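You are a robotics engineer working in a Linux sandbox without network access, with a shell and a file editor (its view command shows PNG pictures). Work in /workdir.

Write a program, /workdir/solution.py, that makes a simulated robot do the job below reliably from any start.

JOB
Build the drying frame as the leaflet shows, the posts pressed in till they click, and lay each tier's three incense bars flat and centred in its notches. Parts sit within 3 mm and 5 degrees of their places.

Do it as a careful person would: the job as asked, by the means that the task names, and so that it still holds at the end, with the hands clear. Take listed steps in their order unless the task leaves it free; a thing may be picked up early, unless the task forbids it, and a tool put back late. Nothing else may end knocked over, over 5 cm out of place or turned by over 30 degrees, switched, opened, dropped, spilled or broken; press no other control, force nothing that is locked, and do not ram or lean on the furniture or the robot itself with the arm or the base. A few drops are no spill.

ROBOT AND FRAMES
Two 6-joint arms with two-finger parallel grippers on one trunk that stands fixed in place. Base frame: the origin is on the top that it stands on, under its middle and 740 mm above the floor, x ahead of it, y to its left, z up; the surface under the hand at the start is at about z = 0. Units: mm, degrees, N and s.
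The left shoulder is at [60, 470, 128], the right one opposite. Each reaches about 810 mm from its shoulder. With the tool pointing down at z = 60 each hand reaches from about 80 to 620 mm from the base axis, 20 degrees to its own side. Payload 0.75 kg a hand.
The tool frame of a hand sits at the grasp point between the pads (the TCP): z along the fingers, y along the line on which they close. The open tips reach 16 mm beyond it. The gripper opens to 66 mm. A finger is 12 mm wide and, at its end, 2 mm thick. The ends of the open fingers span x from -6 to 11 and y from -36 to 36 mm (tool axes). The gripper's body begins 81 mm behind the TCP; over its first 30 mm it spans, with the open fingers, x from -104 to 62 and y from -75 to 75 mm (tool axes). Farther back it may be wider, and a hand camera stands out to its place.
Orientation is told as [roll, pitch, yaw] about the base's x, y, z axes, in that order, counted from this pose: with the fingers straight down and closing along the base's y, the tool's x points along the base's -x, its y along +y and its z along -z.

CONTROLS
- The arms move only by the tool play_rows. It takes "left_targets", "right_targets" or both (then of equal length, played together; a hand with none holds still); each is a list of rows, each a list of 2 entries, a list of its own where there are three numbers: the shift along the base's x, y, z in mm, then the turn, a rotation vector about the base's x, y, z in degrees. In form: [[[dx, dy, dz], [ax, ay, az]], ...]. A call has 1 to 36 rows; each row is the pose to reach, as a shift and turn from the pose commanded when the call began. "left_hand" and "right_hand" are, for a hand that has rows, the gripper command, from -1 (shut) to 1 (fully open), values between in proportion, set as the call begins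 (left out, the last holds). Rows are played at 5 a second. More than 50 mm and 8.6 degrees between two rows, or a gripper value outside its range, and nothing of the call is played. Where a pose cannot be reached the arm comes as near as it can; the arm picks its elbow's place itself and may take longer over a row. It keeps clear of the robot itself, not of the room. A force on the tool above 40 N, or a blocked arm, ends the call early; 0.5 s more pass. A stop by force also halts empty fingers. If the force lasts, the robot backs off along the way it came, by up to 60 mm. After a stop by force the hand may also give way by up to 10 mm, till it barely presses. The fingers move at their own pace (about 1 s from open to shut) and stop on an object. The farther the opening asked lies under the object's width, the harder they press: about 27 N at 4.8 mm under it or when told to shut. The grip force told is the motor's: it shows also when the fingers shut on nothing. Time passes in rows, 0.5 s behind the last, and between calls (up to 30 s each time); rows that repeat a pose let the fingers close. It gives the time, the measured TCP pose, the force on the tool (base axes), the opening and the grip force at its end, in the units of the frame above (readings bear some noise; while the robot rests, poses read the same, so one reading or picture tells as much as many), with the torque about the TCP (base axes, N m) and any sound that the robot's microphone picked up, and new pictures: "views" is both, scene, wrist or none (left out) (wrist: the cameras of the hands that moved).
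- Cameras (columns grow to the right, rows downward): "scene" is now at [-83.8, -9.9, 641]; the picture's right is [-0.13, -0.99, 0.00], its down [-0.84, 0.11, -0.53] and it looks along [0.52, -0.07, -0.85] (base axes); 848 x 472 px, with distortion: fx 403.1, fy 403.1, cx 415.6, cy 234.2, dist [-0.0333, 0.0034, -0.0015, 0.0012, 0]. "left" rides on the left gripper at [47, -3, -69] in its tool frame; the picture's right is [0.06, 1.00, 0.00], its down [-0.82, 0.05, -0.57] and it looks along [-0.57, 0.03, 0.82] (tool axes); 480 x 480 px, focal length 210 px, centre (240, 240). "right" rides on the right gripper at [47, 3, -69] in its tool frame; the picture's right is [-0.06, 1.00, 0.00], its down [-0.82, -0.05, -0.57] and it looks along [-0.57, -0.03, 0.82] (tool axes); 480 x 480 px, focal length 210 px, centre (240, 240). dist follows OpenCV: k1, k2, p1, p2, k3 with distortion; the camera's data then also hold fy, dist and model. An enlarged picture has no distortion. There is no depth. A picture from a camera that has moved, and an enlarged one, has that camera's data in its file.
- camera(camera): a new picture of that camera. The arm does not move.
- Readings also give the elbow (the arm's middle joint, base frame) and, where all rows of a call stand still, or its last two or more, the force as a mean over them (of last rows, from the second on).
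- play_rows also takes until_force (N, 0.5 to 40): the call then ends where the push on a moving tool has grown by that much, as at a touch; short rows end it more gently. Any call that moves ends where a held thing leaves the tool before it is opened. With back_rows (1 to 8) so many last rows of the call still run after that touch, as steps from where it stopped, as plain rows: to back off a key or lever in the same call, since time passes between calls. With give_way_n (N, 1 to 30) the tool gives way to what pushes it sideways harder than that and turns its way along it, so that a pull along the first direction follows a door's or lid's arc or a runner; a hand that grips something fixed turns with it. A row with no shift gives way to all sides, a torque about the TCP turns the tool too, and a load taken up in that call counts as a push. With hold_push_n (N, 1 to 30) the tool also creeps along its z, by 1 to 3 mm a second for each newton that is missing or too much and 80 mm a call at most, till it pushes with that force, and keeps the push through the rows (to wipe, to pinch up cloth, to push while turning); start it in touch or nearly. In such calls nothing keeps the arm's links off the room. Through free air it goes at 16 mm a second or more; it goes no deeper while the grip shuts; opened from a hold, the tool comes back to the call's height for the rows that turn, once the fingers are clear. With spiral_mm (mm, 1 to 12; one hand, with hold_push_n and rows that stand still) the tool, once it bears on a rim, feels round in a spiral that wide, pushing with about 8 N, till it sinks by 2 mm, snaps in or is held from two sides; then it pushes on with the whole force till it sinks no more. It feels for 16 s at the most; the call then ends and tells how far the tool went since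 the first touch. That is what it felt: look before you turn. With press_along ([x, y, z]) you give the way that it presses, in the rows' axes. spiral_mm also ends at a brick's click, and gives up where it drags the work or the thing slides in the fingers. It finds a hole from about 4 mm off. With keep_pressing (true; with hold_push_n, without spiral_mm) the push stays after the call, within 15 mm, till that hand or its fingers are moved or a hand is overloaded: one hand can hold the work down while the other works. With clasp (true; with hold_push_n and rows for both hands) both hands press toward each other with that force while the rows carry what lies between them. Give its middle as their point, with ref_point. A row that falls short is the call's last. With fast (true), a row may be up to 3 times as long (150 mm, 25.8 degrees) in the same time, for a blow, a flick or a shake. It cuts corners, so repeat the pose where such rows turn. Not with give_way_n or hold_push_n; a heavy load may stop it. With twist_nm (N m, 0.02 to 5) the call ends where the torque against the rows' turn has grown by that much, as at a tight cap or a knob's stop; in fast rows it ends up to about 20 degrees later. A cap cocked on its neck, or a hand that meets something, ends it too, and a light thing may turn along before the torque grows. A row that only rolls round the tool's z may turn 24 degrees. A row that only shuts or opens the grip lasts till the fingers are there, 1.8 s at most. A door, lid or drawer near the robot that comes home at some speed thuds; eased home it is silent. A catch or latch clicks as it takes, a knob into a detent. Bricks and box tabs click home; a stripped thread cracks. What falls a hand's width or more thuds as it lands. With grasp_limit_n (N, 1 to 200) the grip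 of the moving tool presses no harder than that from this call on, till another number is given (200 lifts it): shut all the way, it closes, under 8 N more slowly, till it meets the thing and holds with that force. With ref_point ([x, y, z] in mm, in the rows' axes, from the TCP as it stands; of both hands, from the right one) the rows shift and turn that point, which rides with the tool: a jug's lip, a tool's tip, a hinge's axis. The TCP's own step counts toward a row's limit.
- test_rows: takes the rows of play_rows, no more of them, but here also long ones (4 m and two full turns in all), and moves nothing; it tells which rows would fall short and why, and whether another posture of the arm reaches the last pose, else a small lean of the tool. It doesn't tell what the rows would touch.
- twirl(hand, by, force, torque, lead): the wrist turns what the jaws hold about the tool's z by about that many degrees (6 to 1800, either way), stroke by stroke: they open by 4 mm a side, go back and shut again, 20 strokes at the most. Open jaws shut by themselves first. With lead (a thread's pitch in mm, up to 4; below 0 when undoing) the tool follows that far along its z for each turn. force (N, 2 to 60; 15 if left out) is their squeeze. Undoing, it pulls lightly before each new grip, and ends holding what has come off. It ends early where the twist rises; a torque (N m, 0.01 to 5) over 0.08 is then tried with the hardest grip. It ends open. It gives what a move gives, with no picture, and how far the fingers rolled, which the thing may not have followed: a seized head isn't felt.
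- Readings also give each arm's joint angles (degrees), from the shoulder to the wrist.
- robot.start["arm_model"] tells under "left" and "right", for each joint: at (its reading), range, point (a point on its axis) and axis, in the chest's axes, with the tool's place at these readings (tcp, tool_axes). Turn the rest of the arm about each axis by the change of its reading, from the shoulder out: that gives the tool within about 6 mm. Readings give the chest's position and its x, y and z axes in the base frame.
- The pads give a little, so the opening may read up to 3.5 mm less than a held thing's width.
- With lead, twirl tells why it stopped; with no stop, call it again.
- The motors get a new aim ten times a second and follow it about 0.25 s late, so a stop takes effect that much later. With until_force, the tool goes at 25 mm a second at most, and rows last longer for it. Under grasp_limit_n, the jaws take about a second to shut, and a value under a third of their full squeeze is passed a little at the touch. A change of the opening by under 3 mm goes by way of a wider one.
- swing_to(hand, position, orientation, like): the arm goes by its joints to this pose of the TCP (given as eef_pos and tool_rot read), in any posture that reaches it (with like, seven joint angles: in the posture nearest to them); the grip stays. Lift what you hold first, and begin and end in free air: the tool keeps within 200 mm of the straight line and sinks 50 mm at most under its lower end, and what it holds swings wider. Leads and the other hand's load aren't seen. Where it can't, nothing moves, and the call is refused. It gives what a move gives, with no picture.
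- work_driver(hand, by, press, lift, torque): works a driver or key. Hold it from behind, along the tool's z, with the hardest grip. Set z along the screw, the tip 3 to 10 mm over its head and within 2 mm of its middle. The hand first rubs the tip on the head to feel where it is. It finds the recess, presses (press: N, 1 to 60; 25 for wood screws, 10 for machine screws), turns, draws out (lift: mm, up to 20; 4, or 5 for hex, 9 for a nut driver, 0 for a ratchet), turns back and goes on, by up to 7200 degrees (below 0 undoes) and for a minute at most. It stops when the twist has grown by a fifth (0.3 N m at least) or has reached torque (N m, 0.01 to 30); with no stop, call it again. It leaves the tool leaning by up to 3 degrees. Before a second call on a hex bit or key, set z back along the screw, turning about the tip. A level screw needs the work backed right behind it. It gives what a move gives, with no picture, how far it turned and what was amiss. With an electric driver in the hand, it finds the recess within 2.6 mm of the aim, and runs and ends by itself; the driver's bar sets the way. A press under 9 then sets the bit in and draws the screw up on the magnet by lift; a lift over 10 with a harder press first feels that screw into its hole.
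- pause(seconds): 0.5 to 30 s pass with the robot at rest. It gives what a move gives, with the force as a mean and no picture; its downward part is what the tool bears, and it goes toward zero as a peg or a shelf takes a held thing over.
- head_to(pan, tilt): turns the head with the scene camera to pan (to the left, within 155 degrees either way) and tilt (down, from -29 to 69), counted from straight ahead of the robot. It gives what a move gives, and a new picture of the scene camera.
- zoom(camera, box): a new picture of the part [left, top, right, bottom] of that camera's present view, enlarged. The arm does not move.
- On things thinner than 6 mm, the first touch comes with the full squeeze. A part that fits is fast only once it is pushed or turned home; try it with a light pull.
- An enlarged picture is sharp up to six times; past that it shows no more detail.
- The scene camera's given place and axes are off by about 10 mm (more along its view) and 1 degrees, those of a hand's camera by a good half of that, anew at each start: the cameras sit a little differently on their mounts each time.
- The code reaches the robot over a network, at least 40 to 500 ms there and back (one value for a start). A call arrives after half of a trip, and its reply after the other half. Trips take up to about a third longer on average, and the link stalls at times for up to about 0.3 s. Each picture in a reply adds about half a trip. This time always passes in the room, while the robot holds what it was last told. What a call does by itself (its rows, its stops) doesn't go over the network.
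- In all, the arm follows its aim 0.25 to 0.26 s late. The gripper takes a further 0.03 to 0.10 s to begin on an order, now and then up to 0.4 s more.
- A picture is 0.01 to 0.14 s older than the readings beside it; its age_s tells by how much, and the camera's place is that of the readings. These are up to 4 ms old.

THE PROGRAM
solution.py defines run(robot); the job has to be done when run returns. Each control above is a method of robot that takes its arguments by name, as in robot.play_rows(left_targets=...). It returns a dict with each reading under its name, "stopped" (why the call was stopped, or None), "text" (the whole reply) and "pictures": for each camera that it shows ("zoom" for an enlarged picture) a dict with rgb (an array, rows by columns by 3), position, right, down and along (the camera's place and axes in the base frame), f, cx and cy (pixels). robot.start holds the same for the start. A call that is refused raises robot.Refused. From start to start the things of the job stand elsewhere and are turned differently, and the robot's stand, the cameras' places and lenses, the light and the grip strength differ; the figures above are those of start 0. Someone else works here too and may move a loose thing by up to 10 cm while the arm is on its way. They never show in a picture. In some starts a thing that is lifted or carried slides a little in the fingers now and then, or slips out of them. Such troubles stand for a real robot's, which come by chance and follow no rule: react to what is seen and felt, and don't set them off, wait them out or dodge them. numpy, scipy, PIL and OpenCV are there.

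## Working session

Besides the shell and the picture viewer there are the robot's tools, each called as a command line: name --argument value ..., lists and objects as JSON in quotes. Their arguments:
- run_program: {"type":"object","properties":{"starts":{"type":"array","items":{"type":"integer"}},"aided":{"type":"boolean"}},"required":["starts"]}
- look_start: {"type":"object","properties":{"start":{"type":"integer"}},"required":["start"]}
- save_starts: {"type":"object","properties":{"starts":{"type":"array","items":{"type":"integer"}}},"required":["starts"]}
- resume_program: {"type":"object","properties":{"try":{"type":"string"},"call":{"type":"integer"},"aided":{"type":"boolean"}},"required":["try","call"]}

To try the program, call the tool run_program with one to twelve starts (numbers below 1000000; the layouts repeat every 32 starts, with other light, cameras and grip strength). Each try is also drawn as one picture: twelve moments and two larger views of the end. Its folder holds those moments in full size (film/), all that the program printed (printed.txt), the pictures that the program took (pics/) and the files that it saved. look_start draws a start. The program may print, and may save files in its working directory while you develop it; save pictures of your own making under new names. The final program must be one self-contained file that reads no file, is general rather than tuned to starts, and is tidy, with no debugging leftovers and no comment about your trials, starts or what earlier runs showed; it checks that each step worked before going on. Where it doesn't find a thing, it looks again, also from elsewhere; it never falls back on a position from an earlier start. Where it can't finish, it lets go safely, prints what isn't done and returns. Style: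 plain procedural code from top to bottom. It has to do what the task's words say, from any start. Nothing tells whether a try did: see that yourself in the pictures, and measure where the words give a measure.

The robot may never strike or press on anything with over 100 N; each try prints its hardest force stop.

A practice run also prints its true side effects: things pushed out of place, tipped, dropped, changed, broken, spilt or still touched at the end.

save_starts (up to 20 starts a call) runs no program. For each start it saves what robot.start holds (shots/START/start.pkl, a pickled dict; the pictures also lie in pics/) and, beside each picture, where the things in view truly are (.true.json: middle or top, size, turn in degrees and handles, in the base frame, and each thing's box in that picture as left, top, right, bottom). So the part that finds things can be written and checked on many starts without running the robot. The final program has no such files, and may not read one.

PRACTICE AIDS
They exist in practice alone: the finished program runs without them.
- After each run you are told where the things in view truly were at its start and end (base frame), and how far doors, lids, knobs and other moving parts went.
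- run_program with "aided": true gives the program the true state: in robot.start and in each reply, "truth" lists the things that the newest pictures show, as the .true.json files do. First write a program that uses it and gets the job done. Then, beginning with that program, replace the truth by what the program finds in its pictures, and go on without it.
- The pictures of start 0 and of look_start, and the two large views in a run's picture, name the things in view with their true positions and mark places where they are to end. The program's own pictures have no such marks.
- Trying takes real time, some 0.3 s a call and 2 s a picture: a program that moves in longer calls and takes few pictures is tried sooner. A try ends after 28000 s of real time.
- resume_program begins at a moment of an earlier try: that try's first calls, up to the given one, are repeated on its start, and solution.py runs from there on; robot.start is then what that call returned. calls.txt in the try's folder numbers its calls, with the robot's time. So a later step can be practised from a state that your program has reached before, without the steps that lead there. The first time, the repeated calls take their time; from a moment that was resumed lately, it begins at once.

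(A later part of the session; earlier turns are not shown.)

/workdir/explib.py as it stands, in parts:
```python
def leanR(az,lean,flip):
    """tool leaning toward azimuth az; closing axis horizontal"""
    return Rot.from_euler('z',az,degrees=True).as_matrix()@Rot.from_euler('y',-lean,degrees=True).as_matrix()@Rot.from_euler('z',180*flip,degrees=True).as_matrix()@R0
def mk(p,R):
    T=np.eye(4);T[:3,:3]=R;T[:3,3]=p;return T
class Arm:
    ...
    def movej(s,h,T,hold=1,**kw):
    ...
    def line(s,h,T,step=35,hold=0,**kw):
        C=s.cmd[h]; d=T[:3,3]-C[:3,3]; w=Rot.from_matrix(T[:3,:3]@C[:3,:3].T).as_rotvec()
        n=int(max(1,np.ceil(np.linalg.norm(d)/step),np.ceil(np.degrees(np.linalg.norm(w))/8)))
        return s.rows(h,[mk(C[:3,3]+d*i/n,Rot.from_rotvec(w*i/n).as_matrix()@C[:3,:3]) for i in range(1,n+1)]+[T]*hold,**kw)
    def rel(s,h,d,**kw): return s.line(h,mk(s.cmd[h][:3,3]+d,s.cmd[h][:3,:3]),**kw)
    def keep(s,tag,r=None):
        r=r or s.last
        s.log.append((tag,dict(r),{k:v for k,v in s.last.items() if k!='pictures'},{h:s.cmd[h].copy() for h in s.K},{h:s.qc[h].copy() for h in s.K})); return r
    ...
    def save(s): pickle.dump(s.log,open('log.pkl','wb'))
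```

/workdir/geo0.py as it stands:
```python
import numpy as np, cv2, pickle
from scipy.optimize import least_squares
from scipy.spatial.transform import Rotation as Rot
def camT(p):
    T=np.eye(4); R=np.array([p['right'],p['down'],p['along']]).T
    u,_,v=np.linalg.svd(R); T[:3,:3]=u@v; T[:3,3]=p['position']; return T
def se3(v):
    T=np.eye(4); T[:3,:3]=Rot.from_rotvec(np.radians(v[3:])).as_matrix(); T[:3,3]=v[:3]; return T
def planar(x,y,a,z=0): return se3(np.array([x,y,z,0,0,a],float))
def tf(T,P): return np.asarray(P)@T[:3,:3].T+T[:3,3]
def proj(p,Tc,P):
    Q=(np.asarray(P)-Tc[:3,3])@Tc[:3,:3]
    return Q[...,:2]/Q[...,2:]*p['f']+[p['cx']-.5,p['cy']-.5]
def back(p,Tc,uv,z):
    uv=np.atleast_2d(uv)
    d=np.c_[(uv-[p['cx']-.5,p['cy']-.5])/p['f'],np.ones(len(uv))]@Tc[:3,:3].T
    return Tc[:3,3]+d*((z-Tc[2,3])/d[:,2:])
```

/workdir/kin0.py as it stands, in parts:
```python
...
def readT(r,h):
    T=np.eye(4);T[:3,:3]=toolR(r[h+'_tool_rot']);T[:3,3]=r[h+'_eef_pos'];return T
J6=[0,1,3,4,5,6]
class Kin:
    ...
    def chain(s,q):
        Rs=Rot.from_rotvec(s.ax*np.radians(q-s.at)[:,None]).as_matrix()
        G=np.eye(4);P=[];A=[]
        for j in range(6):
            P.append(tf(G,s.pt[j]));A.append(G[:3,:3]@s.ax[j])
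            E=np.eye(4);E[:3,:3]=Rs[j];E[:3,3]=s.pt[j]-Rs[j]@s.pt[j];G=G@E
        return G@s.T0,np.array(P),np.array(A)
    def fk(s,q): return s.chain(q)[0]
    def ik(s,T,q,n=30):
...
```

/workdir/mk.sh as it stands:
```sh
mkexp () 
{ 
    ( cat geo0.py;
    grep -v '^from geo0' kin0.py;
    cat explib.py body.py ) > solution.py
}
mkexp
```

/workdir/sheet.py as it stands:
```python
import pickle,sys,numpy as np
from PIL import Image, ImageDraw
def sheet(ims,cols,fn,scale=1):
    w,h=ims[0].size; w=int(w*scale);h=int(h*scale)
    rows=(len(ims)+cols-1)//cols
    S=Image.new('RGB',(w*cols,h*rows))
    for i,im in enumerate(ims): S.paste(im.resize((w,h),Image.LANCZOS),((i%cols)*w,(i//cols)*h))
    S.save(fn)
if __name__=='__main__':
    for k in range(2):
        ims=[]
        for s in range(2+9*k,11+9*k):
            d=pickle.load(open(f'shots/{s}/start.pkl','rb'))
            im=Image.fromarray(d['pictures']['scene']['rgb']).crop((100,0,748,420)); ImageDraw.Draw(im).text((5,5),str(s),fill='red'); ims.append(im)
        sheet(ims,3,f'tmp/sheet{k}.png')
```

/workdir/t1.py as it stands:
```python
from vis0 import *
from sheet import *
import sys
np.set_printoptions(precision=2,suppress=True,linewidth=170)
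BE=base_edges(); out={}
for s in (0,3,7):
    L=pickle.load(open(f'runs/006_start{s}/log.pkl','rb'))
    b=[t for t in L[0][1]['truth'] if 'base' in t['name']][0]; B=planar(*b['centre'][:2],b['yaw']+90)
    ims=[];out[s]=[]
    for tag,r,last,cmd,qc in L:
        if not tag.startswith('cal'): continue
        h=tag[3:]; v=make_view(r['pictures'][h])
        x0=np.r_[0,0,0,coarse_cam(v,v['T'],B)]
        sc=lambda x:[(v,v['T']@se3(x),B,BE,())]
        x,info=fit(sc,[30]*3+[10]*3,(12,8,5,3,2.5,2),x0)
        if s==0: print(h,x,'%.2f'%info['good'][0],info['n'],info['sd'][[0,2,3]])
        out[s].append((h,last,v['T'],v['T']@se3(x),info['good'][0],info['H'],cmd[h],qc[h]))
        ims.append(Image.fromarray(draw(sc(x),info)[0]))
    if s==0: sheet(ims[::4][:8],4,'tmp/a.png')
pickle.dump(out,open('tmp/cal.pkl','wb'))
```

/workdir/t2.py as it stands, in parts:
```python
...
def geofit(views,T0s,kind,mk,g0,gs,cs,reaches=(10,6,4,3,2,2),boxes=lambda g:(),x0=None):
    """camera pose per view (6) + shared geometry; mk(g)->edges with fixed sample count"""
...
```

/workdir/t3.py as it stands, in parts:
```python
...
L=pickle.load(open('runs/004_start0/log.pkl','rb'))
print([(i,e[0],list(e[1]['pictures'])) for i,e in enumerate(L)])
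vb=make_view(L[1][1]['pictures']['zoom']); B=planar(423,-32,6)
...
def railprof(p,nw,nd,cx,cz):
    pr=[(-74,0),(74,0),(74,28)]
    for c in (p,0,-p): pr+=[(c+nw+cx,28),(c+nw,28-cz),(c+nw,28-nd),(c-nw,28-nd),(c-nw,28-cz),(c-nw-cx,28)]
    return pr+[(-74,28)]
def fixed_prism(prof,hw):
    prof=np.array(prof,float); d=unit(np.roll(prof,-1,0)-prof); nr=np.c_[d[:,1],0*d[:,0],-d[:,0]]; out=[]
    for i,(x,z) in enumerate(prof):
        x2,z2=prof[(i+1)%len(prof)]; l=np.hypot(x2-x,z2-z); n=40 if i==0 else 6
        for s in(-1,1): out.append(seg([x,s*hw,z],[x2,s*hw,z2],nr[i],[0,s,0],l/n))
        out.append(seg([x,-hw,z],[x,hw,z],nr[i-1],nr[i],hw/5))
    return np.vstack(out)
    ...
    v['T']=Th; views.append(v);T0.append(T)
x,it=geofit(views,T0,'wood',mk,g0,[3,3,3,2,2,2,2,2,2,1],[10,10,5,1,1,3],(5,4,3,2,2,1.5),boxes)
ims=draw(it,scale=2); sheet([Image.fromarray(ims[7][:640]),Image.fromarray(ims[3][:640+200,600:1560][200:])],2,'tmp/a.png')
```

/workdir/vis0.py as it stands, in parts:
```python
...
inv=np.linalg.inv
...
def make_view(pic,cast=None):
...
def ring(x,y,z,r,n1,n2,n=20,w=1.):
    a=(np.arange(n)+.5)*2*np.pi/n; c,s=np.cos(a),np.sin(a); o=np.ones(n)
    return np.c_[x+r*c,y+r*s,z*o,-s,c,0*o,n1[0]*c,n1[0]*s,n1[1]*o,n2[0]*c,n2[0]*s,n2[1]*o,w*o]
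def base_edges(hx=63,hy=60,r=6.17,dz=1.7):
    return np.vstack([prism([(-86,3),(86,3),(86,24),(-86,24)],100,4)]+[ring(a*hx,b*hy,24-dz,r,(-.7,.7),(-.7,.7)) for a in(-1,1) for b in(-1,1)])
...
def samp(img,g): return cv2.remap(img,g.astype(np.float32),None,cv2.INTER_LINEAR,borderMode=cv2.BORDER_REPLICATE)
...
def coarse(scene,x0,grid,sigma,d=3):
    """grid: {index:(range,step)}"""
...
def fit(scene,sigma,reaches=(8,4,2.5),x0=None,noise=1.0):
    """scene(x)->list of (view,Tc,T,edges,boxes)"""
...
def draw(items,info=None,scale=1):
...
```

View /workdir/tmp/a.png

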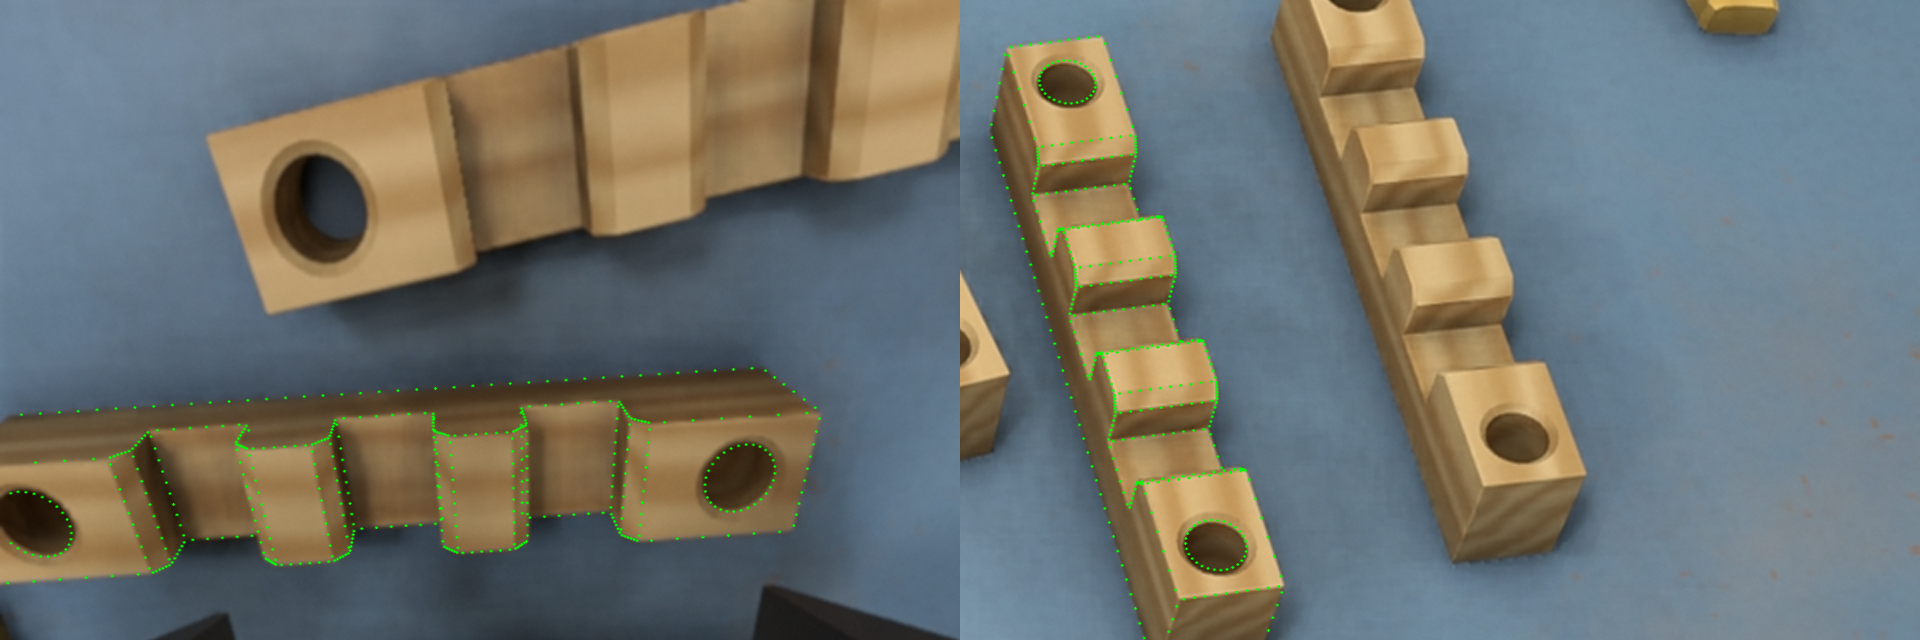

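```bash
cd /workdir; cat > t4.py <<'E'
exec(open('t3.py').read().split("x,it=geofit")[0].replace("print(","(lambda *a:0)("))
def mk2(g):
    pr=np.array(railprof(*g[:5])); pr[np.abs(pr[:,0])==74,0]*=g[5]/74; pr[:2,1]=g[8]
    return np.vstack([fixed_prism(pr,g[9])]+[ring(a*63,0,28-g[7],g[6],(-.7,.7),(-.7,.7),30) for a in(-1,1)])
x,it=geofit(views,T0,'wood',mk2,[34,9,13,3,3,75,6.5,1.3,0,11],[3,3,3,2,2,2,2,2,2,1],[10,10,5,1,1,3],(5,4,3,2,2,1.5),boxes)
print(x[:-10].reshape(-1,6))
v=make_view(L[2][1]['pictures']['zoom']); v['T']=Tc
Image.fromarray(v['rgb'][150:420,250:450]).resize((800,1080),Image.BICUBIC).crop((0,0,800,700)).save('tmp/a.png')
P=back(v,Tc,[(1171-848,435),(1283-848,422),(1316-848,98)],0);
for z in (22,24,26,28): print(z,back(v,Tc,[(1171-848,435),(1283-848,422),(1316-848,98),(1231-848,378),(1242-848,294),(1252-848,214),(1261-848,139)],z)[:,:2].ravel())
print(back(v,Tc,[(1193-848,456),(1299-848,443),(1332-848,123)],0).ravel())
for z in (115,118,120,122): print(z,back(v,Tc,[(1139-848,281),(1154-848,190),(1170-848,106),(1183-848,27)],z)[:,:2].ravel())
E
python3 t4.py
```

```text
geo [33.87  8.9  13.09  2.78  3.25 74.54  6.5   1.3   0.15 10.93] sd [0.13 0.05 0.12 0.07 0.09 0.28 2.   2.   0.2  0.04] medres 0.1343382194518719
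[[ 0.22 -0.02 -0.18 -0.27  0.39  0.16]
 [ 0.34  0.02 -0.27 -0.28  0.41  0.16]
 [ 0.02  0.08 -0.01  0.24  0.44 -0.2 ]
 [-0.    0.08  0.02  0.21  0.51 -0.2 ]
 [-0.15  0.18  0.22  0.24  0.52 -0.26]
 [-0.19 -0.76  0.17 -1.61  0.52 -0.44]
 [ 0.28 -0.07 -0.15 -0.17  0.42 -0.03]
 [-0.21 -0.67  0.08 -1.17  0.41 -0.43]
 [ 0.22 -0.12 -0.41 -0.22  0.58 -0.04]]
22 [242.3  321.2  242.21 270.63 432.   273.82 268.69 297.45 314.77 297.93 361.66 298.67 408.58 299.59]
24 [241.24 320.16 241.15 269.75 430.34 272.93 267.55 296.48 313.48 296.97 360.23 297.7  407.   298.62]
26 [240.18 319.12 240.09 268.86 428.69 272.04 266.41 295.52 312.19 296.   358.8  296.73 405.42 297.64]
28 [239.12 318.08 239.03 267.98 427.04 271.15 265.27 294.55 310.91 295.03 357.37 295.76 403.84 296.67]
[241.43 320.7    0.   241.65 271.58   0.   431.74 273.38   0.  ]
115 [267.11 296.52 313.41 297.34 359.27 297.18 405.68 297.98]
118 [265.12 294.83 311.16 295.64 356.76 295.49 402.93 296.28]
120 [263.79 293.7  309.66 294.51 355.1  294.36 401.09 295.15]
122 [262.46 292.57 308.16 293.38 353.43 293.23 399.25 294.01]
```

View /workdir/tmp/a.png

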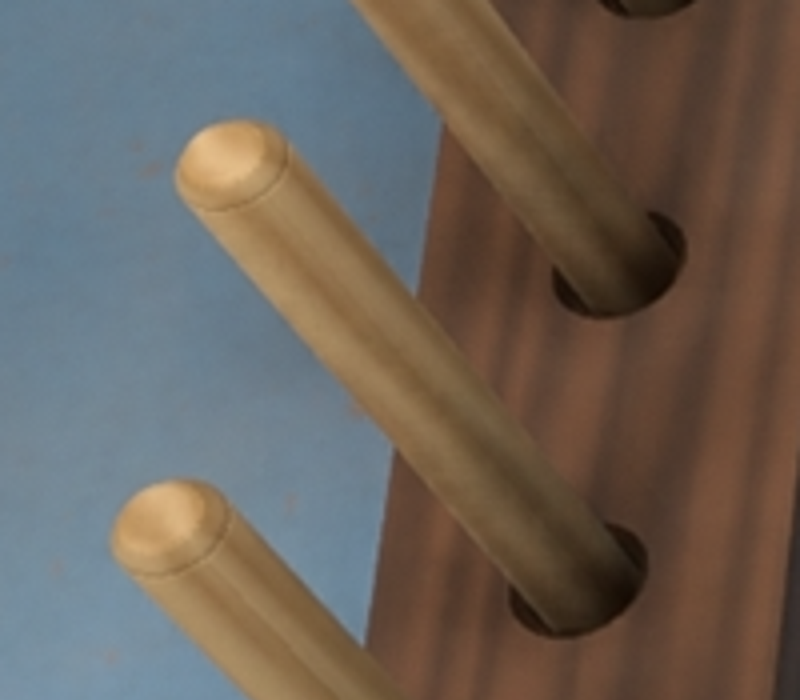

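```bash
cd /workdir; python3 - <<'E'
s=open('t1.py').read()
s=s.replace("        x0=np.r_[0,0,0,coarse_cam(v,v['T'],B)]\n","").replace("B,BE,())]","B,BE,'brown',())]")
s=s.replace("x,info=fit(sc,[30]*3+[10]*3,(12,8,5,3,2.5,2),x0)","sg=[15]*3+[5]*3; x0=coarse(sc,np.zeros(6),{2:(20,10),3:(9,1),4:(9,1),5:(6,2)},sg,5); x,info=fit(sc,sg,(8,5,3,2.5,2),x0)")
s=s.replace("if s==0: print(h,x,'%.2f'%info['good'][0],info['n'],info['sd'][[0,2,3]])","print('%.2f'%info['good'][0],end=' ')")
open('t1.py','w').write(s)
E
python3 t1.py; echo
cat > t5.py <<'E'
from vis0 import *
np.set_printoptions(precision=2,suppress=True,linewidth=170)
out=pickle.load(open('tmp/cal.pkl','rb'))
def log6(T): return np.r_[T[:3,3],Rot.from_matrix(T[:3,:3]).as_rotvec(degrees=True)]
def grav(K,q):
    T,P,A=K.chain(q)
    pts=[(P[1]+P[2])/2,(P[2]+P[4])/2,T[:3,3]-100*T[:3,2]-15*T[:3,0]]; m=[0.8,0.9,0.75]; first=[1,3,5]
    return np.array([sum(mm*np.cross(p-P[j],[0,0,-9.81e-3])@A[j] for p,mm,f in zip(pts,m,first) if f>=j) for j in range(6)])
for s in out:
    st=pickle.load(open(f'shots/{s}/start.pkl','rb'))
    for h in('right','left'):
        K=Kin(st,h); D=[d for d in out[s] if d[0]==h and d[4]>0.6]
        Q=[K.ik(readT(d[1],h),np.array(d[1][h+'_joint angles'])[J6])[0] for d in D]; G=[grav(K,q) for q in Q]
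        Ms=[inv(readT(d[1],h))@d[2] for d in D]; M=Ms[0].copy(); M[:3,3]=np.mean([m[:3,3] for m in Ms],0)
        if s==0: print('mount',M[:3,3],np.std([m[:3,3] for m in Ms],0))
        W=[np.linalg.cholesky(d[5]).T for d in D]
        for name,sig in (('off',[3]*6+[1e-3]*6+[5]*3+[1]*3+[1e-3]*6+[1,1,1e-3,1e-3,1e-3,1]),('off+grav',[3]*6+[2]*6+[5]*3+[1]*3+[1e-3]*6+[1,1,1e-3,1e-3,1e-3,1]),('all',[3]*6+[2]*6+[5]*3+[1]*3+[3]*6+[5,5,5,2,2,2])):
            sig=np.array(sig)
            def pred(x,i): return se3(x[24:30])@K.fk(Q[i]+x[:6]+x[6:12]*G[i]+x[18:24]*Q[i]/100)@M@se3(x[12:18])
            def err(x): return np.array([log6(inv(D[i][3])@pred(x,i)) for i in range(len(D))])
            r=least_squares(lambda x:np.r_[(err(x)/[1,1,1,.25,.25,.25]).ravel(),x/sig],np.zeros(30),loss='soft_l1')
            print(s,h,name,len(D),'rms',np.sqrt((err(r.x)**2).mean(0)),'off',r.x[:6],'g',r.x[6:12] if name!='off' else '')
            if name=='all': print('       mount',r.x[12:18],'gain',r.x[18:24],'world',r.x[24:])
E
python3 t5.py
```

```text
0.84 0.62 0.75 0.78 0.89 0.87 0.73 0.76 0.74 0.72 0.72 0.78 0.94 0.72 0.86 0.75 0.88 0.74 0.68 0.82 0.78 0.92 0.64 0.84 0.87 0.90 0.63 0.76 0.60 0.79 0.61 0.86 0.57 0.89 0.62 0.83 0.58 0.92 0.88 0.73 0.83 0.54 0.82 0.73 0.77 0.82 0.70 0.77 0.82 0.72 0.66 0.64 0.74 0.69 0.76 0.65 0.95 0.65 0.78 0.80 0.89 0.59 0.61 0.68 0.68 0.78 0.66 0.82 0.70 0.91 0.60 0.67 0.54 0.78 0.58 0.93 0.66 0.53 0.66 0.83 0.77 0.72 0.70 0.69 0.61 0.48 0.69 0.86 0.84 0.85 0.83 0.82 0.88 0.91 0.89 0.52 0.71 0.77 0.89 0.78 0.97 0.52 0.87 0.85 0.83 0.52 0.69 0.66 0.78 0.82 0.86 0.93 0.82 0.98 0.77 0.81 0.55 0.80 0.68 0.88 0.70 0.66 0.64 0.98 0.85 0.74 0.91 0.64 0.68 0.72 0.95 0.88 
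mount [ 47.05   2.77 -67.75] [0.62 0.95 0.35]
0 right off 22 rms [8.28 5.29 3.77 0.83 0.97 0.52] off [ 2.18  1.18 -1.11 -4.77 -0.76  1.99] g 
0 right off+grav 22 rms [8.34 5.28 3.76 0.8  0.99 0.51] off [ 2.19  1.4  -0.36 -4.73 -0.79  1.98] g [-0.   -0.03 -0.2  -0.5  -0.2  -0.05]
0 right all 22 rms [8.01 5.2  3.64 0.75 1.03 0.52] off [ 2.55 -0.18  0.91 -5.14 -1.4   1.87] g [-0.    0.34 -0.99 -0.4   1.04 -0.05]
       mount [-1.8  -2.07 -0.84  1.05 -0.27  0.1 ] gain [ 0.05 -3.02  1.05  0.8   0.83  0.01] world [-1.02 -2.54  0.22  0.02  0.58 -0.86]
mount [ 46.99  -2.77 -67.77] [0.29 0.33 0.24]
0 left off 18 rms [2.4  1.29 4.18 0.32 0.4  0.35] off [-0.83  0.31 -0.36  1.29  1.57 -1.86] g 
0 left off+grav 18 rms [2.43 1.21 4.26 0.27 0.41 0.32] off [-0.83  0.29  0.81  1.27  1.48 -1.86] g [ 0.    0.   -0.31 -0.34  0.4   0.04]
0 left all 18 rms [2.54 1.18 4.45 0.23 0.39 0.31] off [-0.98 -0.1   1.18  1.25  0.69 -1.79] g [ 0.    0.1  -0.65 -1.01  1.27  0.03]
       mount [ 4.    1.74 -1.94 -0.24 -0.22 -0.07] gain [ 0.27  0.04  1.1  -0.93  0.98 -0.03] world [ 0.66  1.22  3.47 -0.24 -0.2  -0.25]
3 right off 21 rms [6.15 4.72 3.89 0.78 0.77 0.5 ] off [ 0.73  0.16 -0.4  -1.6  -0.24 -2.73] g 
3 right off+grav 21 rms [6.12 4.75 3.82 0.8  0.76 0.5 ] off [ 0.71 -0.12  0.51 -1.62 -0.3  -2.67] g [ 0.    0.03 -0.22  0.19  0.54 -0.04]
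3 right all 21 rms [5.88 4.68 3.67 0.83 0.76 0.49] off [ 0.71 -0.2  -0.49 -1.96 -0.11 -2.78] g [ 0.    0.03 -0.   -0.86  0.56 -0.03]
       mount [ 3.4  -0.23 -3.48 -0.51 -0.1  -0.52] gain [ 0.36  0.49  0.16 -0.95 -0.15  0.03] world [-1.08  3.8   2.72  0.18  0.4  -0.67]
3 left off 18 rms [7.05 6.69 6.52 1.08 0.74 0.37] off [ 0.11  0.27 -0.97  1.78 -0.64  2.45] g 
3 left off+grav 18 rms [6.96 6.76 6.58 1.03 0.76 0.37] off [ 0.11  0.24 -0.33  1.89 -0.79  2.45] g [-0.    0.01 -0.19 -0.69  1.19  0.12]
3 left all 18 rms [6.23 6.81 6.48 1.02 0.64 0.38] off [ 0.17 -0.02  0.57  1.52 -1.49  2.48] g [ 0.    0.16 -0.92 -1.01  1.73  0.08]
       mount [-0.3   1.06  1.89 -0.65  0.41  0.02] gain [ 0.24  0.47  2.1  -0.83  1.17 -0.03] world [-0.04  3.23  8.16 -0.95 -0.04  0.4 ]
7 right off 19 rms [1.08 1.18 0.66 0.14 0.15 0.1 ] off [-0.89 -0.09 -0.22  2.9  -0.02  0.41] g 
7 right off+grav 19 rms [1.03 1.05 0.68 0.13 0.15 0.11] off [-0.93 -0.28  1.74  2.9  -0.05  0.4 ] g [-0.    0.02 -0.5   0.06 -0.05  0.06]
7 right all 19 rms [0.88 0.97 0.32 0.13 0.13 0.09] off [-0.74 -0.63  0.11  2.57  0.27  0.37] g [-0.    0.09 -0.16 -0.3  -0.09 -0.03]
       mount [-4.31  0.91  0.33  0.15 -0.19  0.05] gain [ 0.23 -0.44  0.08 -0.01 -0.17  0.02] world [ 0.05 -0.78  1.    0.1   0.42 -0.39]
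7 left off 21 rms [1.2  1.35 0.73 0.21 0.16 0.1 ] off [ 0.18  0.31 -0.17 -0.12 -0.15 -0.74] g 
7 left off+grav 21 rms [1.19 1.31 0.67 0.21 0.16 0.09] off [ 0.16 -0.03 -0.15 -0.1  -0.18 -0.7 ] g [ 0.    0.04  0.03 -0.17  0.1  -0.06]
7 left all 21 rms [1.1  1.29 0.62 0.21 0.16 0.1 ] off [ 0.03  0.1  -0.3  -0.05 -0.45 -0.7 ] g [-0.    0.02  0.    0.04  0.2  -0.01]
       mount [-4.03  1.08 -0.21 -0.29 -0.    0.22] gain [0.23 0.38 0.31 0.22 0.21 0.01] world [-0.21  0.15  1.79  0.09 -0.02  0.28]
```

```bash
cd /workdir; cat > t6.py <<'E'
exec(open('t5.py').read().split("for s in out:")[0])
from sheet import *
BE=base_edges(); ims=[]
for s in out:
    L=pickle.load(open(f'runs/006_start{s}/log.pkl','rb')); st=L[0][1]
    b=[t for t in st['truth'] if 'base' in t['name']][0]; B=planar(*b['centre'][:2],b['yaw']+90)
    for h in('right','left'):
        K=Kin(st,h); D=[list(d) for d in out[s] if d[0]==h]; V=[make_view(e[1]['pictures'][h]) for e in L if e[0]=='cal'+h]
        Q=[K.ik(readT(d[1],h),np.array(d[1][h+'_joint angles'])[J6])[0] for d in D]; G=[grav(K,q) for q in Q]
        Ms=[inv(readT(d[1],h))@d[2] for d in D]; M=Ms[0].copy(); M[:3,3]=np.mean([m[:3,3] for m in Ms],0)
        def pred(x,i): return se3(x[24:30])@K.fk(Q[i]+x[:6]+x[6:12]*G[i]+x[18:24]*Q[i]/100)@M@se3(x[12:18])
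        def err(x): return np.array([log6(inv(D[i][3])@pred(x,i)) for i in range(len(D))])
        def solve(sig): return least_squares(lambda x:np.r_[(err(x)/[1,1,1,.25,.25,.25]).ravel(),x/np.array(sig)],np.zeros(30),loss='cauchy',f_scale=2).x
        x=solve([3]*6+[1e-3]*6+[5]*3+[1]*3+[1e-3]*6+[1,1,1e-3,1e-3,1e-3,1]); e=err(x)
        for i,v in enumerate(V):
            if np.abs(e[i,:3]).max()>8 and len(ims)<4: ims.append(Image.fromarray(draw([(v,D[i][3],B,BE,'brown',())])[0]))
            P=pred(x,i); y,info=fit(lambda y:[(v,P@se3(y),B,BE,'brown',())],[5]*3+[1]*3,(4,3,2,2)); D[i][3]=P@se3(y); D[i][5]=info['H']
        W=[np.linalg.cholesky(d[5]).T for d in D]
        for name,sig in (('off',[3]*6+[1e-3]*6+[5]*3+[1]*3+[1e-3]*6+[1,1,1e-3,1e-3,1e-3,1]),('off+grav',[3]*6+[2]*6+[5]*3+[1]*3+[1e-3]*6+[1,1,1e-3,1e-3,1e-3,1]),('all',[3]*6+[2]*6+[5]*3+[1]*3+[3]*6+[5,5,5,2,2,2])):
            x=solve(sig)
            # error of the base as the camera sees it
            eb=np.array([tf(inv(pred(x,i)),B[:3,3])-tf(inv(D[i][3]),B[:3,3]) for i in range(len(D))])
            print(s,h,name,'rms',np.sqrt((err(x)**2).mean(0)),np.sqrt((eb**2).mean(0)),'off',x[:6],'g',x[6:12] if name!='off' else '')
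            if name=='all': print('       mount',x[12:18],'gain',x[18:24],'world',x[24:])
sheet(ims,4,'tmp/a.png')
E
python3 t6.py
```

```text
0 right off rms [1.78 2.45 1.52 0.28 0.34 0.14] [0.85 1.25 1.05] off [ 2.06  0.77 -0.84 -4.78 -0.57  1.94] g 
0 right off+grav rms [1.8  2.4  1.55 0.27 0.34 0.14] [0.79 1.36 1.09] off [ 2.08  1.17 -0.06 -4.74 -0.59  1.9 ] g [-0.   -0.05 -0.24 -0.24  0.07  0.03]
0 right all rms [1.81 2.47 1.55 0.25 0.33 0.13] [0.51 1.42 1.14] off [ 2.31  0.77  0.13 -4.83 -0.5   1.85] g [ 0.    0.05 -0.33 -0.79 -0.37 -0.04]
       mount [-1.34 -3.34  0.7   1.13 -0.28  0.09] gain [-0.3  -1.01  0.13 -0.22 -0.31 -0.06] world [-1.04 -0.43  0.76 -0.09  0.24 -0.53]
0 left off rms [0.84 1.01 0.68 0.15 0.1  0.08] [0.78 0.73 0.69] off [-0.96 -0.12  0.09  1.29  1.5  -1.72] g 
0 left off+grav rms [0.82 1.   0.7  0.13 0.09 0.08] [0.8  0.56 0.74] off [-0.97 -0.32  0.05  1.28  1.5  -1.69] g [-0.    0.03  0.03 -0.12 -0.09  0.04]
0 left all rms [0.5  0.93 0.62 0.14 0.08 0.08] [0.51 0.55 0.66] off [-1.19 -0.31  0.49  1.27  0.88 -1.68] g [-0.    0.05 -0.32  0.21  0.61  0.03]
       mount [ 4.5   1.75 -1.03 -0.18 -0.31 -0.15] gain [ 0.5   0.65  1.05  0.06  0.77 -0.03] world [ 0.86  0.98  3.6  -0.21 -0.16 -0.46]
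3 right off rms [1.77 1.99 1.09 0.23 0.19 0.17] [0.59 0.82 1.03] off [ 0.74  0.15 -0.41 -1.66 -0.14 -2.62] g 
3 right off+grav rms [1.71 1.95 1.07 0.22 0.19 0.17] [0.66 0.75 0.99] off [ 0.72 -0.04 -0.34 -1.66 -0.15 -2.59] g [ 0.    0.02 -0.    0.23  0.12 -0.03]
3 right all rms [1.7  1.94 0.99 0.22 0.17 0.16] [0.71 0.78 0.88] off [ 0.63  0.08 -1.34 -1.8   0.15 -2.64] g [ 0.   -0.06  0.23 -0.37 -0.24 -0.06]
       mount [ 3.44  0.74 -4.06 -0.5  -0.1  -0.53] gain [ 0.36  0.99  0.08 -0.29 -0.26  0.01] world [-0.9   2.82 -0.51 -0.16  0.35 -0.48]
3 left off rms [1.33 0.92 0.96 0.12 0.2  0.1 ] [0.85 0.61 0.85] off [ 0.01  0.15 -0.83  1.83 -0.59  2.41] g 
3 left off+grav rms [1.39 0.87 0.93 0.12 0.2  0.1 ] [0.84 0.63 0.79] off [ 0.   -0.09 -0.67  1.85 -0.66  2.41] g [-0.    0.03 -0.03 -0.11  0.61  0.05]
3 left all rms [1.28 0.8  0.71 0.12 0.17 0.08] [0.51 0.42 0.45] off [ 0.24 -0.32  0.02  1.51 -0.78  2.37] g [-0.    0.08 -0.58 -0.32  0.74  0.04]
       mount [-0.22  2.72  0.53 -0.4   0.39 -0.  ] gain [ 0.2   0.31  1.17 -0.11  0.42  0.03] world [-0.01  4.26  1.11 -0.12  0.4   0.49]
7 right off rms [0.82 1.02 0.59 0.12 0.14 0.09] [0.98 1.09 0.61] off [-0.89 -0.11 -0.22  2.89 -0.01  0.41] g 
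7 right off+grav rms [0.79 0.93 0.6  0.11 0.13 0.09] [0.87 0.89 0.65] off [-0.92 -0.23  1.34  2.9  -0.01  0.41] g [ 0.    0.01 -0.41  0.06 -0.13  0.06]
7 right all rms [0.66 0.83 0.31 0.1  0.09 0.07] [0.41 0.61 0.31] off [-0.69 -0.53  0.13  2.63  0.11  0.36] g [ 0.    0.08 -0.19 -0.31 -0.1   0.01]
       mount [-4.45  0.92  0.3   0.15 -0.2   0.06] gain [ 0.09 -0.38  0.19 -0.1  -0.05  0.01] world [ 0.1  -1.15  1.03  0.07  0.38 -0.37]
7 left off rms [1.06 0.9  0.57 0.14 0.12 0.08] [0.7  0.31 0.53] off [ 0.2   0.32 -0.22 -0.12 -0.15 -0.76] g 
7 left off+grav rms [1.05 0.86 0.52 0.14 0.12 0.07] [0.71 0.36 0.51] off [ 0.19  0.04 -0.22 -0.11 -0.18 -0.72] g [-0.    0.03  0.03 -0.17  0.11 -0.07]
7 left all rms [0.93 0.84 0.48 0.14 0.11 0.07] [0.47 0.23 0.44] off [ 0.04  0.37 -0.46 -0.06 -0.3  -0.72] g [-0.   -0.02  0.06  0.04  0.05 -0.01]
       mount [-3.97  0.85  0.13 -0.3  -0.01  0.23] gain [0.24 0.58 0.22 0.14 0.03 0.01] world [-0.23  0.16  2.42  0.02 -0.06  0.31]
```

View /workdir/tmp/a.png

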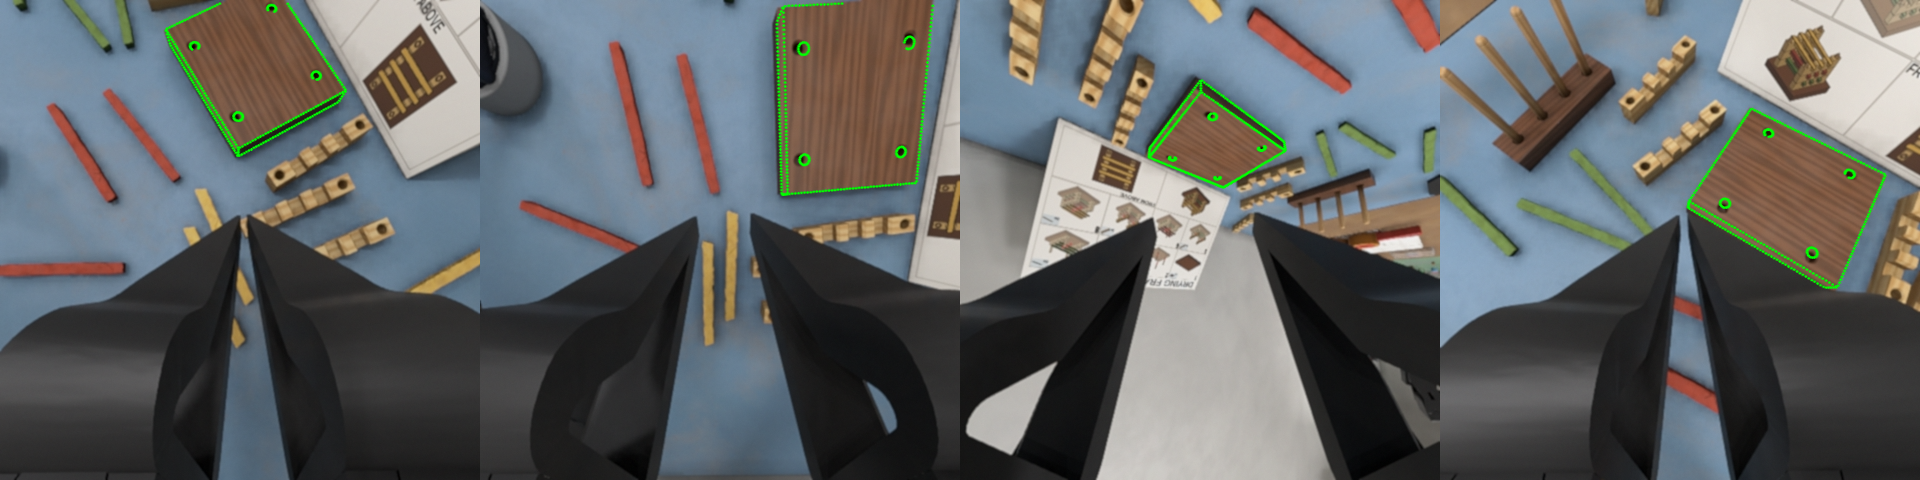

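```bash
cd /workdir; cat > t7.py <<'E'
exec(open('t5.py').read().split("for s in out:")[0])
for s in out:
    st=pickle.load(open(f'shots/{s}/start.pkl','rb'))
    for h in('left','right'):
        K=Kin(st,h); D=[d for d in out[s] if d[0]==h]
        k=[i for i,d in enumerate(D) if d[1]['stopped']]
        if k: D=D[:k[0]] if k[0]>11 else None
        if not D: continue
        Q=np.array([K.ik(readT(d[1],h),np.array(d[1][h+'_joint angles'])[J6])[0] for d in D]); G=np.array([grav(K,q) for q in Q])[1:]
        dQ=np.diff(Q,axis=0); S=np.sign(dQ); ok=np.abs(dQ)>3
        def res(x):
            QC=np.array([K.ik(se3(np.r_[x[:3],0,0,0])@d[6],d[7])[0] for d in D])
            return ((Q-QC)[1:]-(x[3:9]*G-x[9:15]*S+x[15:21]))*ok
        r=least_squares(lambda x:np.r_[res(x).ravel(),x[:15]*1e-2,x[15:]*.5],np.zeros(21)); x=r.x
        print(s,h,len(D),'c0',x[:3],'sag',x[3:9],'band',x[9:15],'\n     const',x[15:],'rms',np.sqrt((res(x)**2).mean(0)),'G',np.abs(G).max(0))
E
python3 t7.py
cat > body.py <<'E'
def run(robot):
    a=Arm(robot); a.keep('start',robot.start)
    a.movej('right',mk([280,-400,280],leanR(0,0,0)))
    p=robot.start['pictures']['scene']; C=p['position']; h='left'
    P=np.array([300,120,200.]); d=unit(C-P)
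    z=-unit(np.array([0,0,1.])-d[2]*d)
    for k,R in enumerate((np.c_[d,np.cross(z,d),z],np.c_[np.cross(d,z),d,z],np.c_[-np.cross(d,z),-d,z])):
        if a.movej(h,mk(P,R),hold=2,views='wrist',left_hand=1 if k!=2 else -0.3) is None: continue
        u=proj(p,camT(p),P-70*z); a.keep('w')
        a.keep('g',robot.zoom(camera='scene',box=[int(u[0]-130),int(u[1]-80),int(u[0]+130),int(u[1]+80)]))
    a.movej(h,mk([300,150,230],leanR(0,20,1)),hold=2)
    for h in('left','right'):
        if h=='right': a.movej(h,mk([250,-200,230],leanR(0,20,1)),hold=2)
        for g in (1,0.4,-0.2,-0.7,-1):
            a.rel(h,[0,0,0],hold=3,views='wrist',**{h+'_hand':g}); a.keep('f'+h)
            a.keep('fz'+h,robot.zoom(camera=h,box=[130,130,350,350]))
            print(h,g,a.last[h+'_width'],a.last[h+'_finger_force'])
    a.save()
def unit(v): return v/np.linalg.norm(v)
E
bash mk.sh
```

```text
0 left 22 c0 [0. 0. 0.] sag [ 0.    0.46  0.26  1.72  0.91 -9.57] band [ 0.31  0.65 -0.16 -0.05 -0.15 -0.1 ] 
     const [ 0.17 -1.36 -2.28 -0.21  1.24 -0.21] rms [0.12 0.48 1.18 0.42 0.5  0.74] G [0.   8.45 3.94 0.42 0.43 0.  ]
3 left 22 c0 [0. 0. 0.] sag [  0.     0.3    0.14   1.63  -0.66 -54.76] band [ 0.27  0.53  0.01  0.08 -0.15  0.28] 
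     const [ 0.31 -0.38 -2.16 -0.13  1.89 -0.25] rms [0.12 0.38 0.81 0.13 0.37 0.55] G [0.   7.73 3.88 0.4  0.34 0.  ]
7 left 22 c0 [0. 0. 0.] sag [  0.     0.38   0.13   1.1   -0.55 -27.59] band [ 0.21  0.51 -0.28  0.18 -0.24  0.11] 
     const [-0.   -0.69 -2.54 -0.04  1.92 -0.68] rms [0.11 0.38 0.92 0.28 0.48 0.64] G [0.   8.54 3.84 0.4  0.31 0.  ]
```

run_program --starts '[7]'

```text
start 7: the program ran to its end; ended at 50 s after 29 calls; force stops 0; side effects: none; picture: runs/007_start7/film.png
truly, at the start (base frame, mm): drying frame base middle [379.0, -57.0, 12.0], turned -88.0 degrees; notched rail middle [407.0, 415.0, 14.0], turned -63.0 degrees; notched rail middle [360.0, -190.0, 14.0], turned 0.0 degrees; fresh pine bar middle [48.0, 229.0, 6.0], turned 16.0 degrees; fresh pine bar middle [192.0, 212.0, 6.0], turned -90.0 degrees; fresh pine bar middle [245.0, 177.0, 6.0], turned 99.0 degrees; notched rail middle [363.0, 151.0, 14.0], turned 21.0 degrees; notched rail middle [302.0, -331.0, 14.0], turned -91.0 degrees; fresh rose bar middle [103.0, -71.0, 6.0], turned -109.0 degrees; fresh rose bar middle [181.0, -37.0, 6.0], turned -95.0 degrees; fresh rose bar middle [230.0, -71.0, 6.0], turned -85.0 degrees; notched rail middle [269.0, 366.0, 14.0], turned -5.0 degrees; notched rail middle [528.0, -328.0, 14.0], turned -153.0 degrees; fresh sandalwood bar middle [103.0, -267.0, 6.0], turned 51.0 degrees; fresh sandalwood bar middle [195.0, -275.0, 6.0], turned -87.0 degrees; fresh sandalwood bar middle [364.0, -345.0, 6.0], turned 108.0 degrees
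truly, at the end (base frame, mm): drying frame base middle [379.0, -57.0, 12.0], turned -88.0 degrees; notched rail middle [407.0, 415.0, 14.0], turned -63.0 degrees; notched rail middle [360.0, -190.0, 14.0], turned 0.0 degrees; fresh pine bar middle [48.0, 229.0, 6.0], turned 16.0 degrees; fresh pine bar middle [192.0, 212.0, 6.0], turned -90.0 degrees; fresh pine bar middle [245.0, 177.0, 6.0], turned 99.0 degrees; notched rail middle [363.0, 151.0, 14.0], turned 21.0 degrees; notched rail middle [302.0, -331.0, 14.0], turned -91.0 degrees; fresh rose bar middle [103.0, -71.0, 6.0], turned -109.0 degrees; fresh rose bar middle [181.0, -37.0, 6.0], turned -95.0 degrees; fresh rose bar middle [230.0, -71.0, 6.0], turned -85.0 degrees; notched rail middle [269.0, 366.0, 14.0], turned -5.0 degrees; notched rail middle [528.0, -328.0, 14.0], turned -153.0 degrees; fresh sandalwood bar middle [103.0, -267.0, 6.0], turned 51.0 degrees; fresh sandalwood bar middle [195.0, -275.0, 6.0], turned -87.0 degrees; fresh sandalwood bar middle [364.0, -345.0, 6.0], turned 108.0 degrees
left 1 65.9 0.0
left 0.4 45.9 0.0
left -0.2 26.1 0.0
left -0.7 9.9 0.2
left -1 0.0 25.9
right 1 66.0 0.0
right 0.4 45.7 0.2
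right -0.2 25.9 0.1
right -0.7 10.0 0.1
right -1 0.0 26.0
```

```bash
cd /workdir; python3 - <<'E'
s=open('t7.py').read()
s=s.replace("""        def res(x):
            QC=np.array([K.ik(se3(np.r_[x[:3],0,0,0])@d[6],d[7])[0] for d in D])
""","""        QC0=np.array([K.ik(d[6],d[7])[0] for d in D]); JJ=np.array([np.array([K.ik(se3(np.r_[e*-3,0,0,0])@d[6],d[7])[0] for d in D])-QC0 for e in np.eye(3)])/-3
        def res(x):
            QC=QC0+np.tensordot(x[:3],JJ,1)
""").replace("x[:15]*1e-2","x[:15]*5e-2").replace("'G',np.abs(G).max(0))","'G',np.abs(G).max(0),st[h+'_eef_pos'])")
open('t7.py','w').write(s)
E
python3 t7.py
cat > t8.py <<'E'
from vis0 import *
from sheet import *
L=pickle.load(open('runs/007_start7/log.pkl','rb')); K=Kin(L[0][1],'left')
Lc=pickle.load(open('runs/006_start7/log.pkl','rb'))
vb=make_view(Lc[2][1]['pictures']['zoom']); B=planar(379,-57,2.4)
sc=lambda x:[(vb,vb['T']@se3(x),B,base_edges(),'brown',())]; sg=[30]*3+[3]*3
x,info=fit(sc,sg,(10,8,5,3,2),coarse(sc,np.zeros(6),{2:(30,10),3:(2,.15),4:(2,.15)},sg,5)); Tc=vb['T']@se3(x); print(x,info['good'])
ims=[]
for k,e in enumerate([e for e in L if e[0]=='g']):
    p=e[1]['pictures']['zoom']; r=e[2]
    q=K.ik(readT(r,'left'),np.array(r['left_joint angles'])[J6])[0]; T=K.fk(q+[0.2,0.32,-0.22,-0.12,-0.15,-0.76])
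    d=(Tc[:3,3]-T[:3,3])@T[:3,:3]; ax=0 if abs(d[0])<abs(d[1]) else 1
    U,Z=np.meshgrid(np.arange(-120,120,1/3.5),np.arange(-220,30,1/3.5)); P=np.zeros(U.shape+(3,)); P[...,ax]=U; P[...,2]=Z
    im=samp(p['rgb'],proj(p,Tc,tf(T,P))); im=(255*(im/255.)**.55).astype(np.uint8)
    for u in range(-120,120,20): cv2.line(im,(int((u+120)*3.5),0),(int((u+120)*3.5),900),(255,255,0),1); cv2.putText(im,'xy'[ax]+str(u),(int((u+120)*3.5)+2,12),0,.4,(255,0,0))
    for z in range(-220,30,20): cv2.line(im,(0,int((z+220)*3.5)),(900,int((z+220)*3.5)),(255,255,0),1); cv2.putText(im,str(z),(2,int((z+220)*3.5)-2),0,.4,(255,0,0))
    ims.append(Image.fromarray(im))
print(len(ims)); sheet(ims[:2],2,'tmp/a.png')
E
python3 t8.py
```

```text
0 left 22 c0 [-1.87 -1.09  5.86] sag [-0.    0.14  0.06  1.03  0.67  1.18] band [ 0.29  0.59  0.44 -0.06  0.1   0.38] 
     const [-0.14  0.3  -0.05 -0.03  0.07 -0.35] rms [0.12 0.16 0.25 0.22 0.27 0.27] G [0.   8.45 3.94 0.42 0.43 0.  ] [361.6, 208.5, 215.2]
3 left 22 c0 [ 0.1  -2.19  8.3 ] sag [ 0.    0.14  0.33  0.54 -0.2  -0.86] band [0.24 0.68 0.51 0.07 0.12 0.41] 
     const [ 0.17  0.02 -0.41 -0.07  0.   -0.05] rms [0.11 0.18 0.3  0.17 0.2  0.2 ] G [0.   7.73 3.88 0.4  0.34 0.  ] [302.9, 183.9, 293.6]
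7 left 22 c0 [ 1.21 -0.67  7.89] sag [0.   0.2  0.12 0.45 0.34 0.36] band [0.19 0.71 0.33 0.15 0.04 0.25] 
     const [ 0.1  -0.11 -0.21 -0.04  0.12 -0.28] rms [0.09 0.14 0.35 0.15 0.24 0.21] G [0.   8.54 3.84 0.4  0.31 0.  ] [329.1, 128.1, 215.2]
[ 4.49294005e+00  5.54387249e+00 -1.43090895e+01 -7.68425427e-03
  6.90091643e-01  1.34409201e-01] [np.float64(0.9668527485310346)]
3
```

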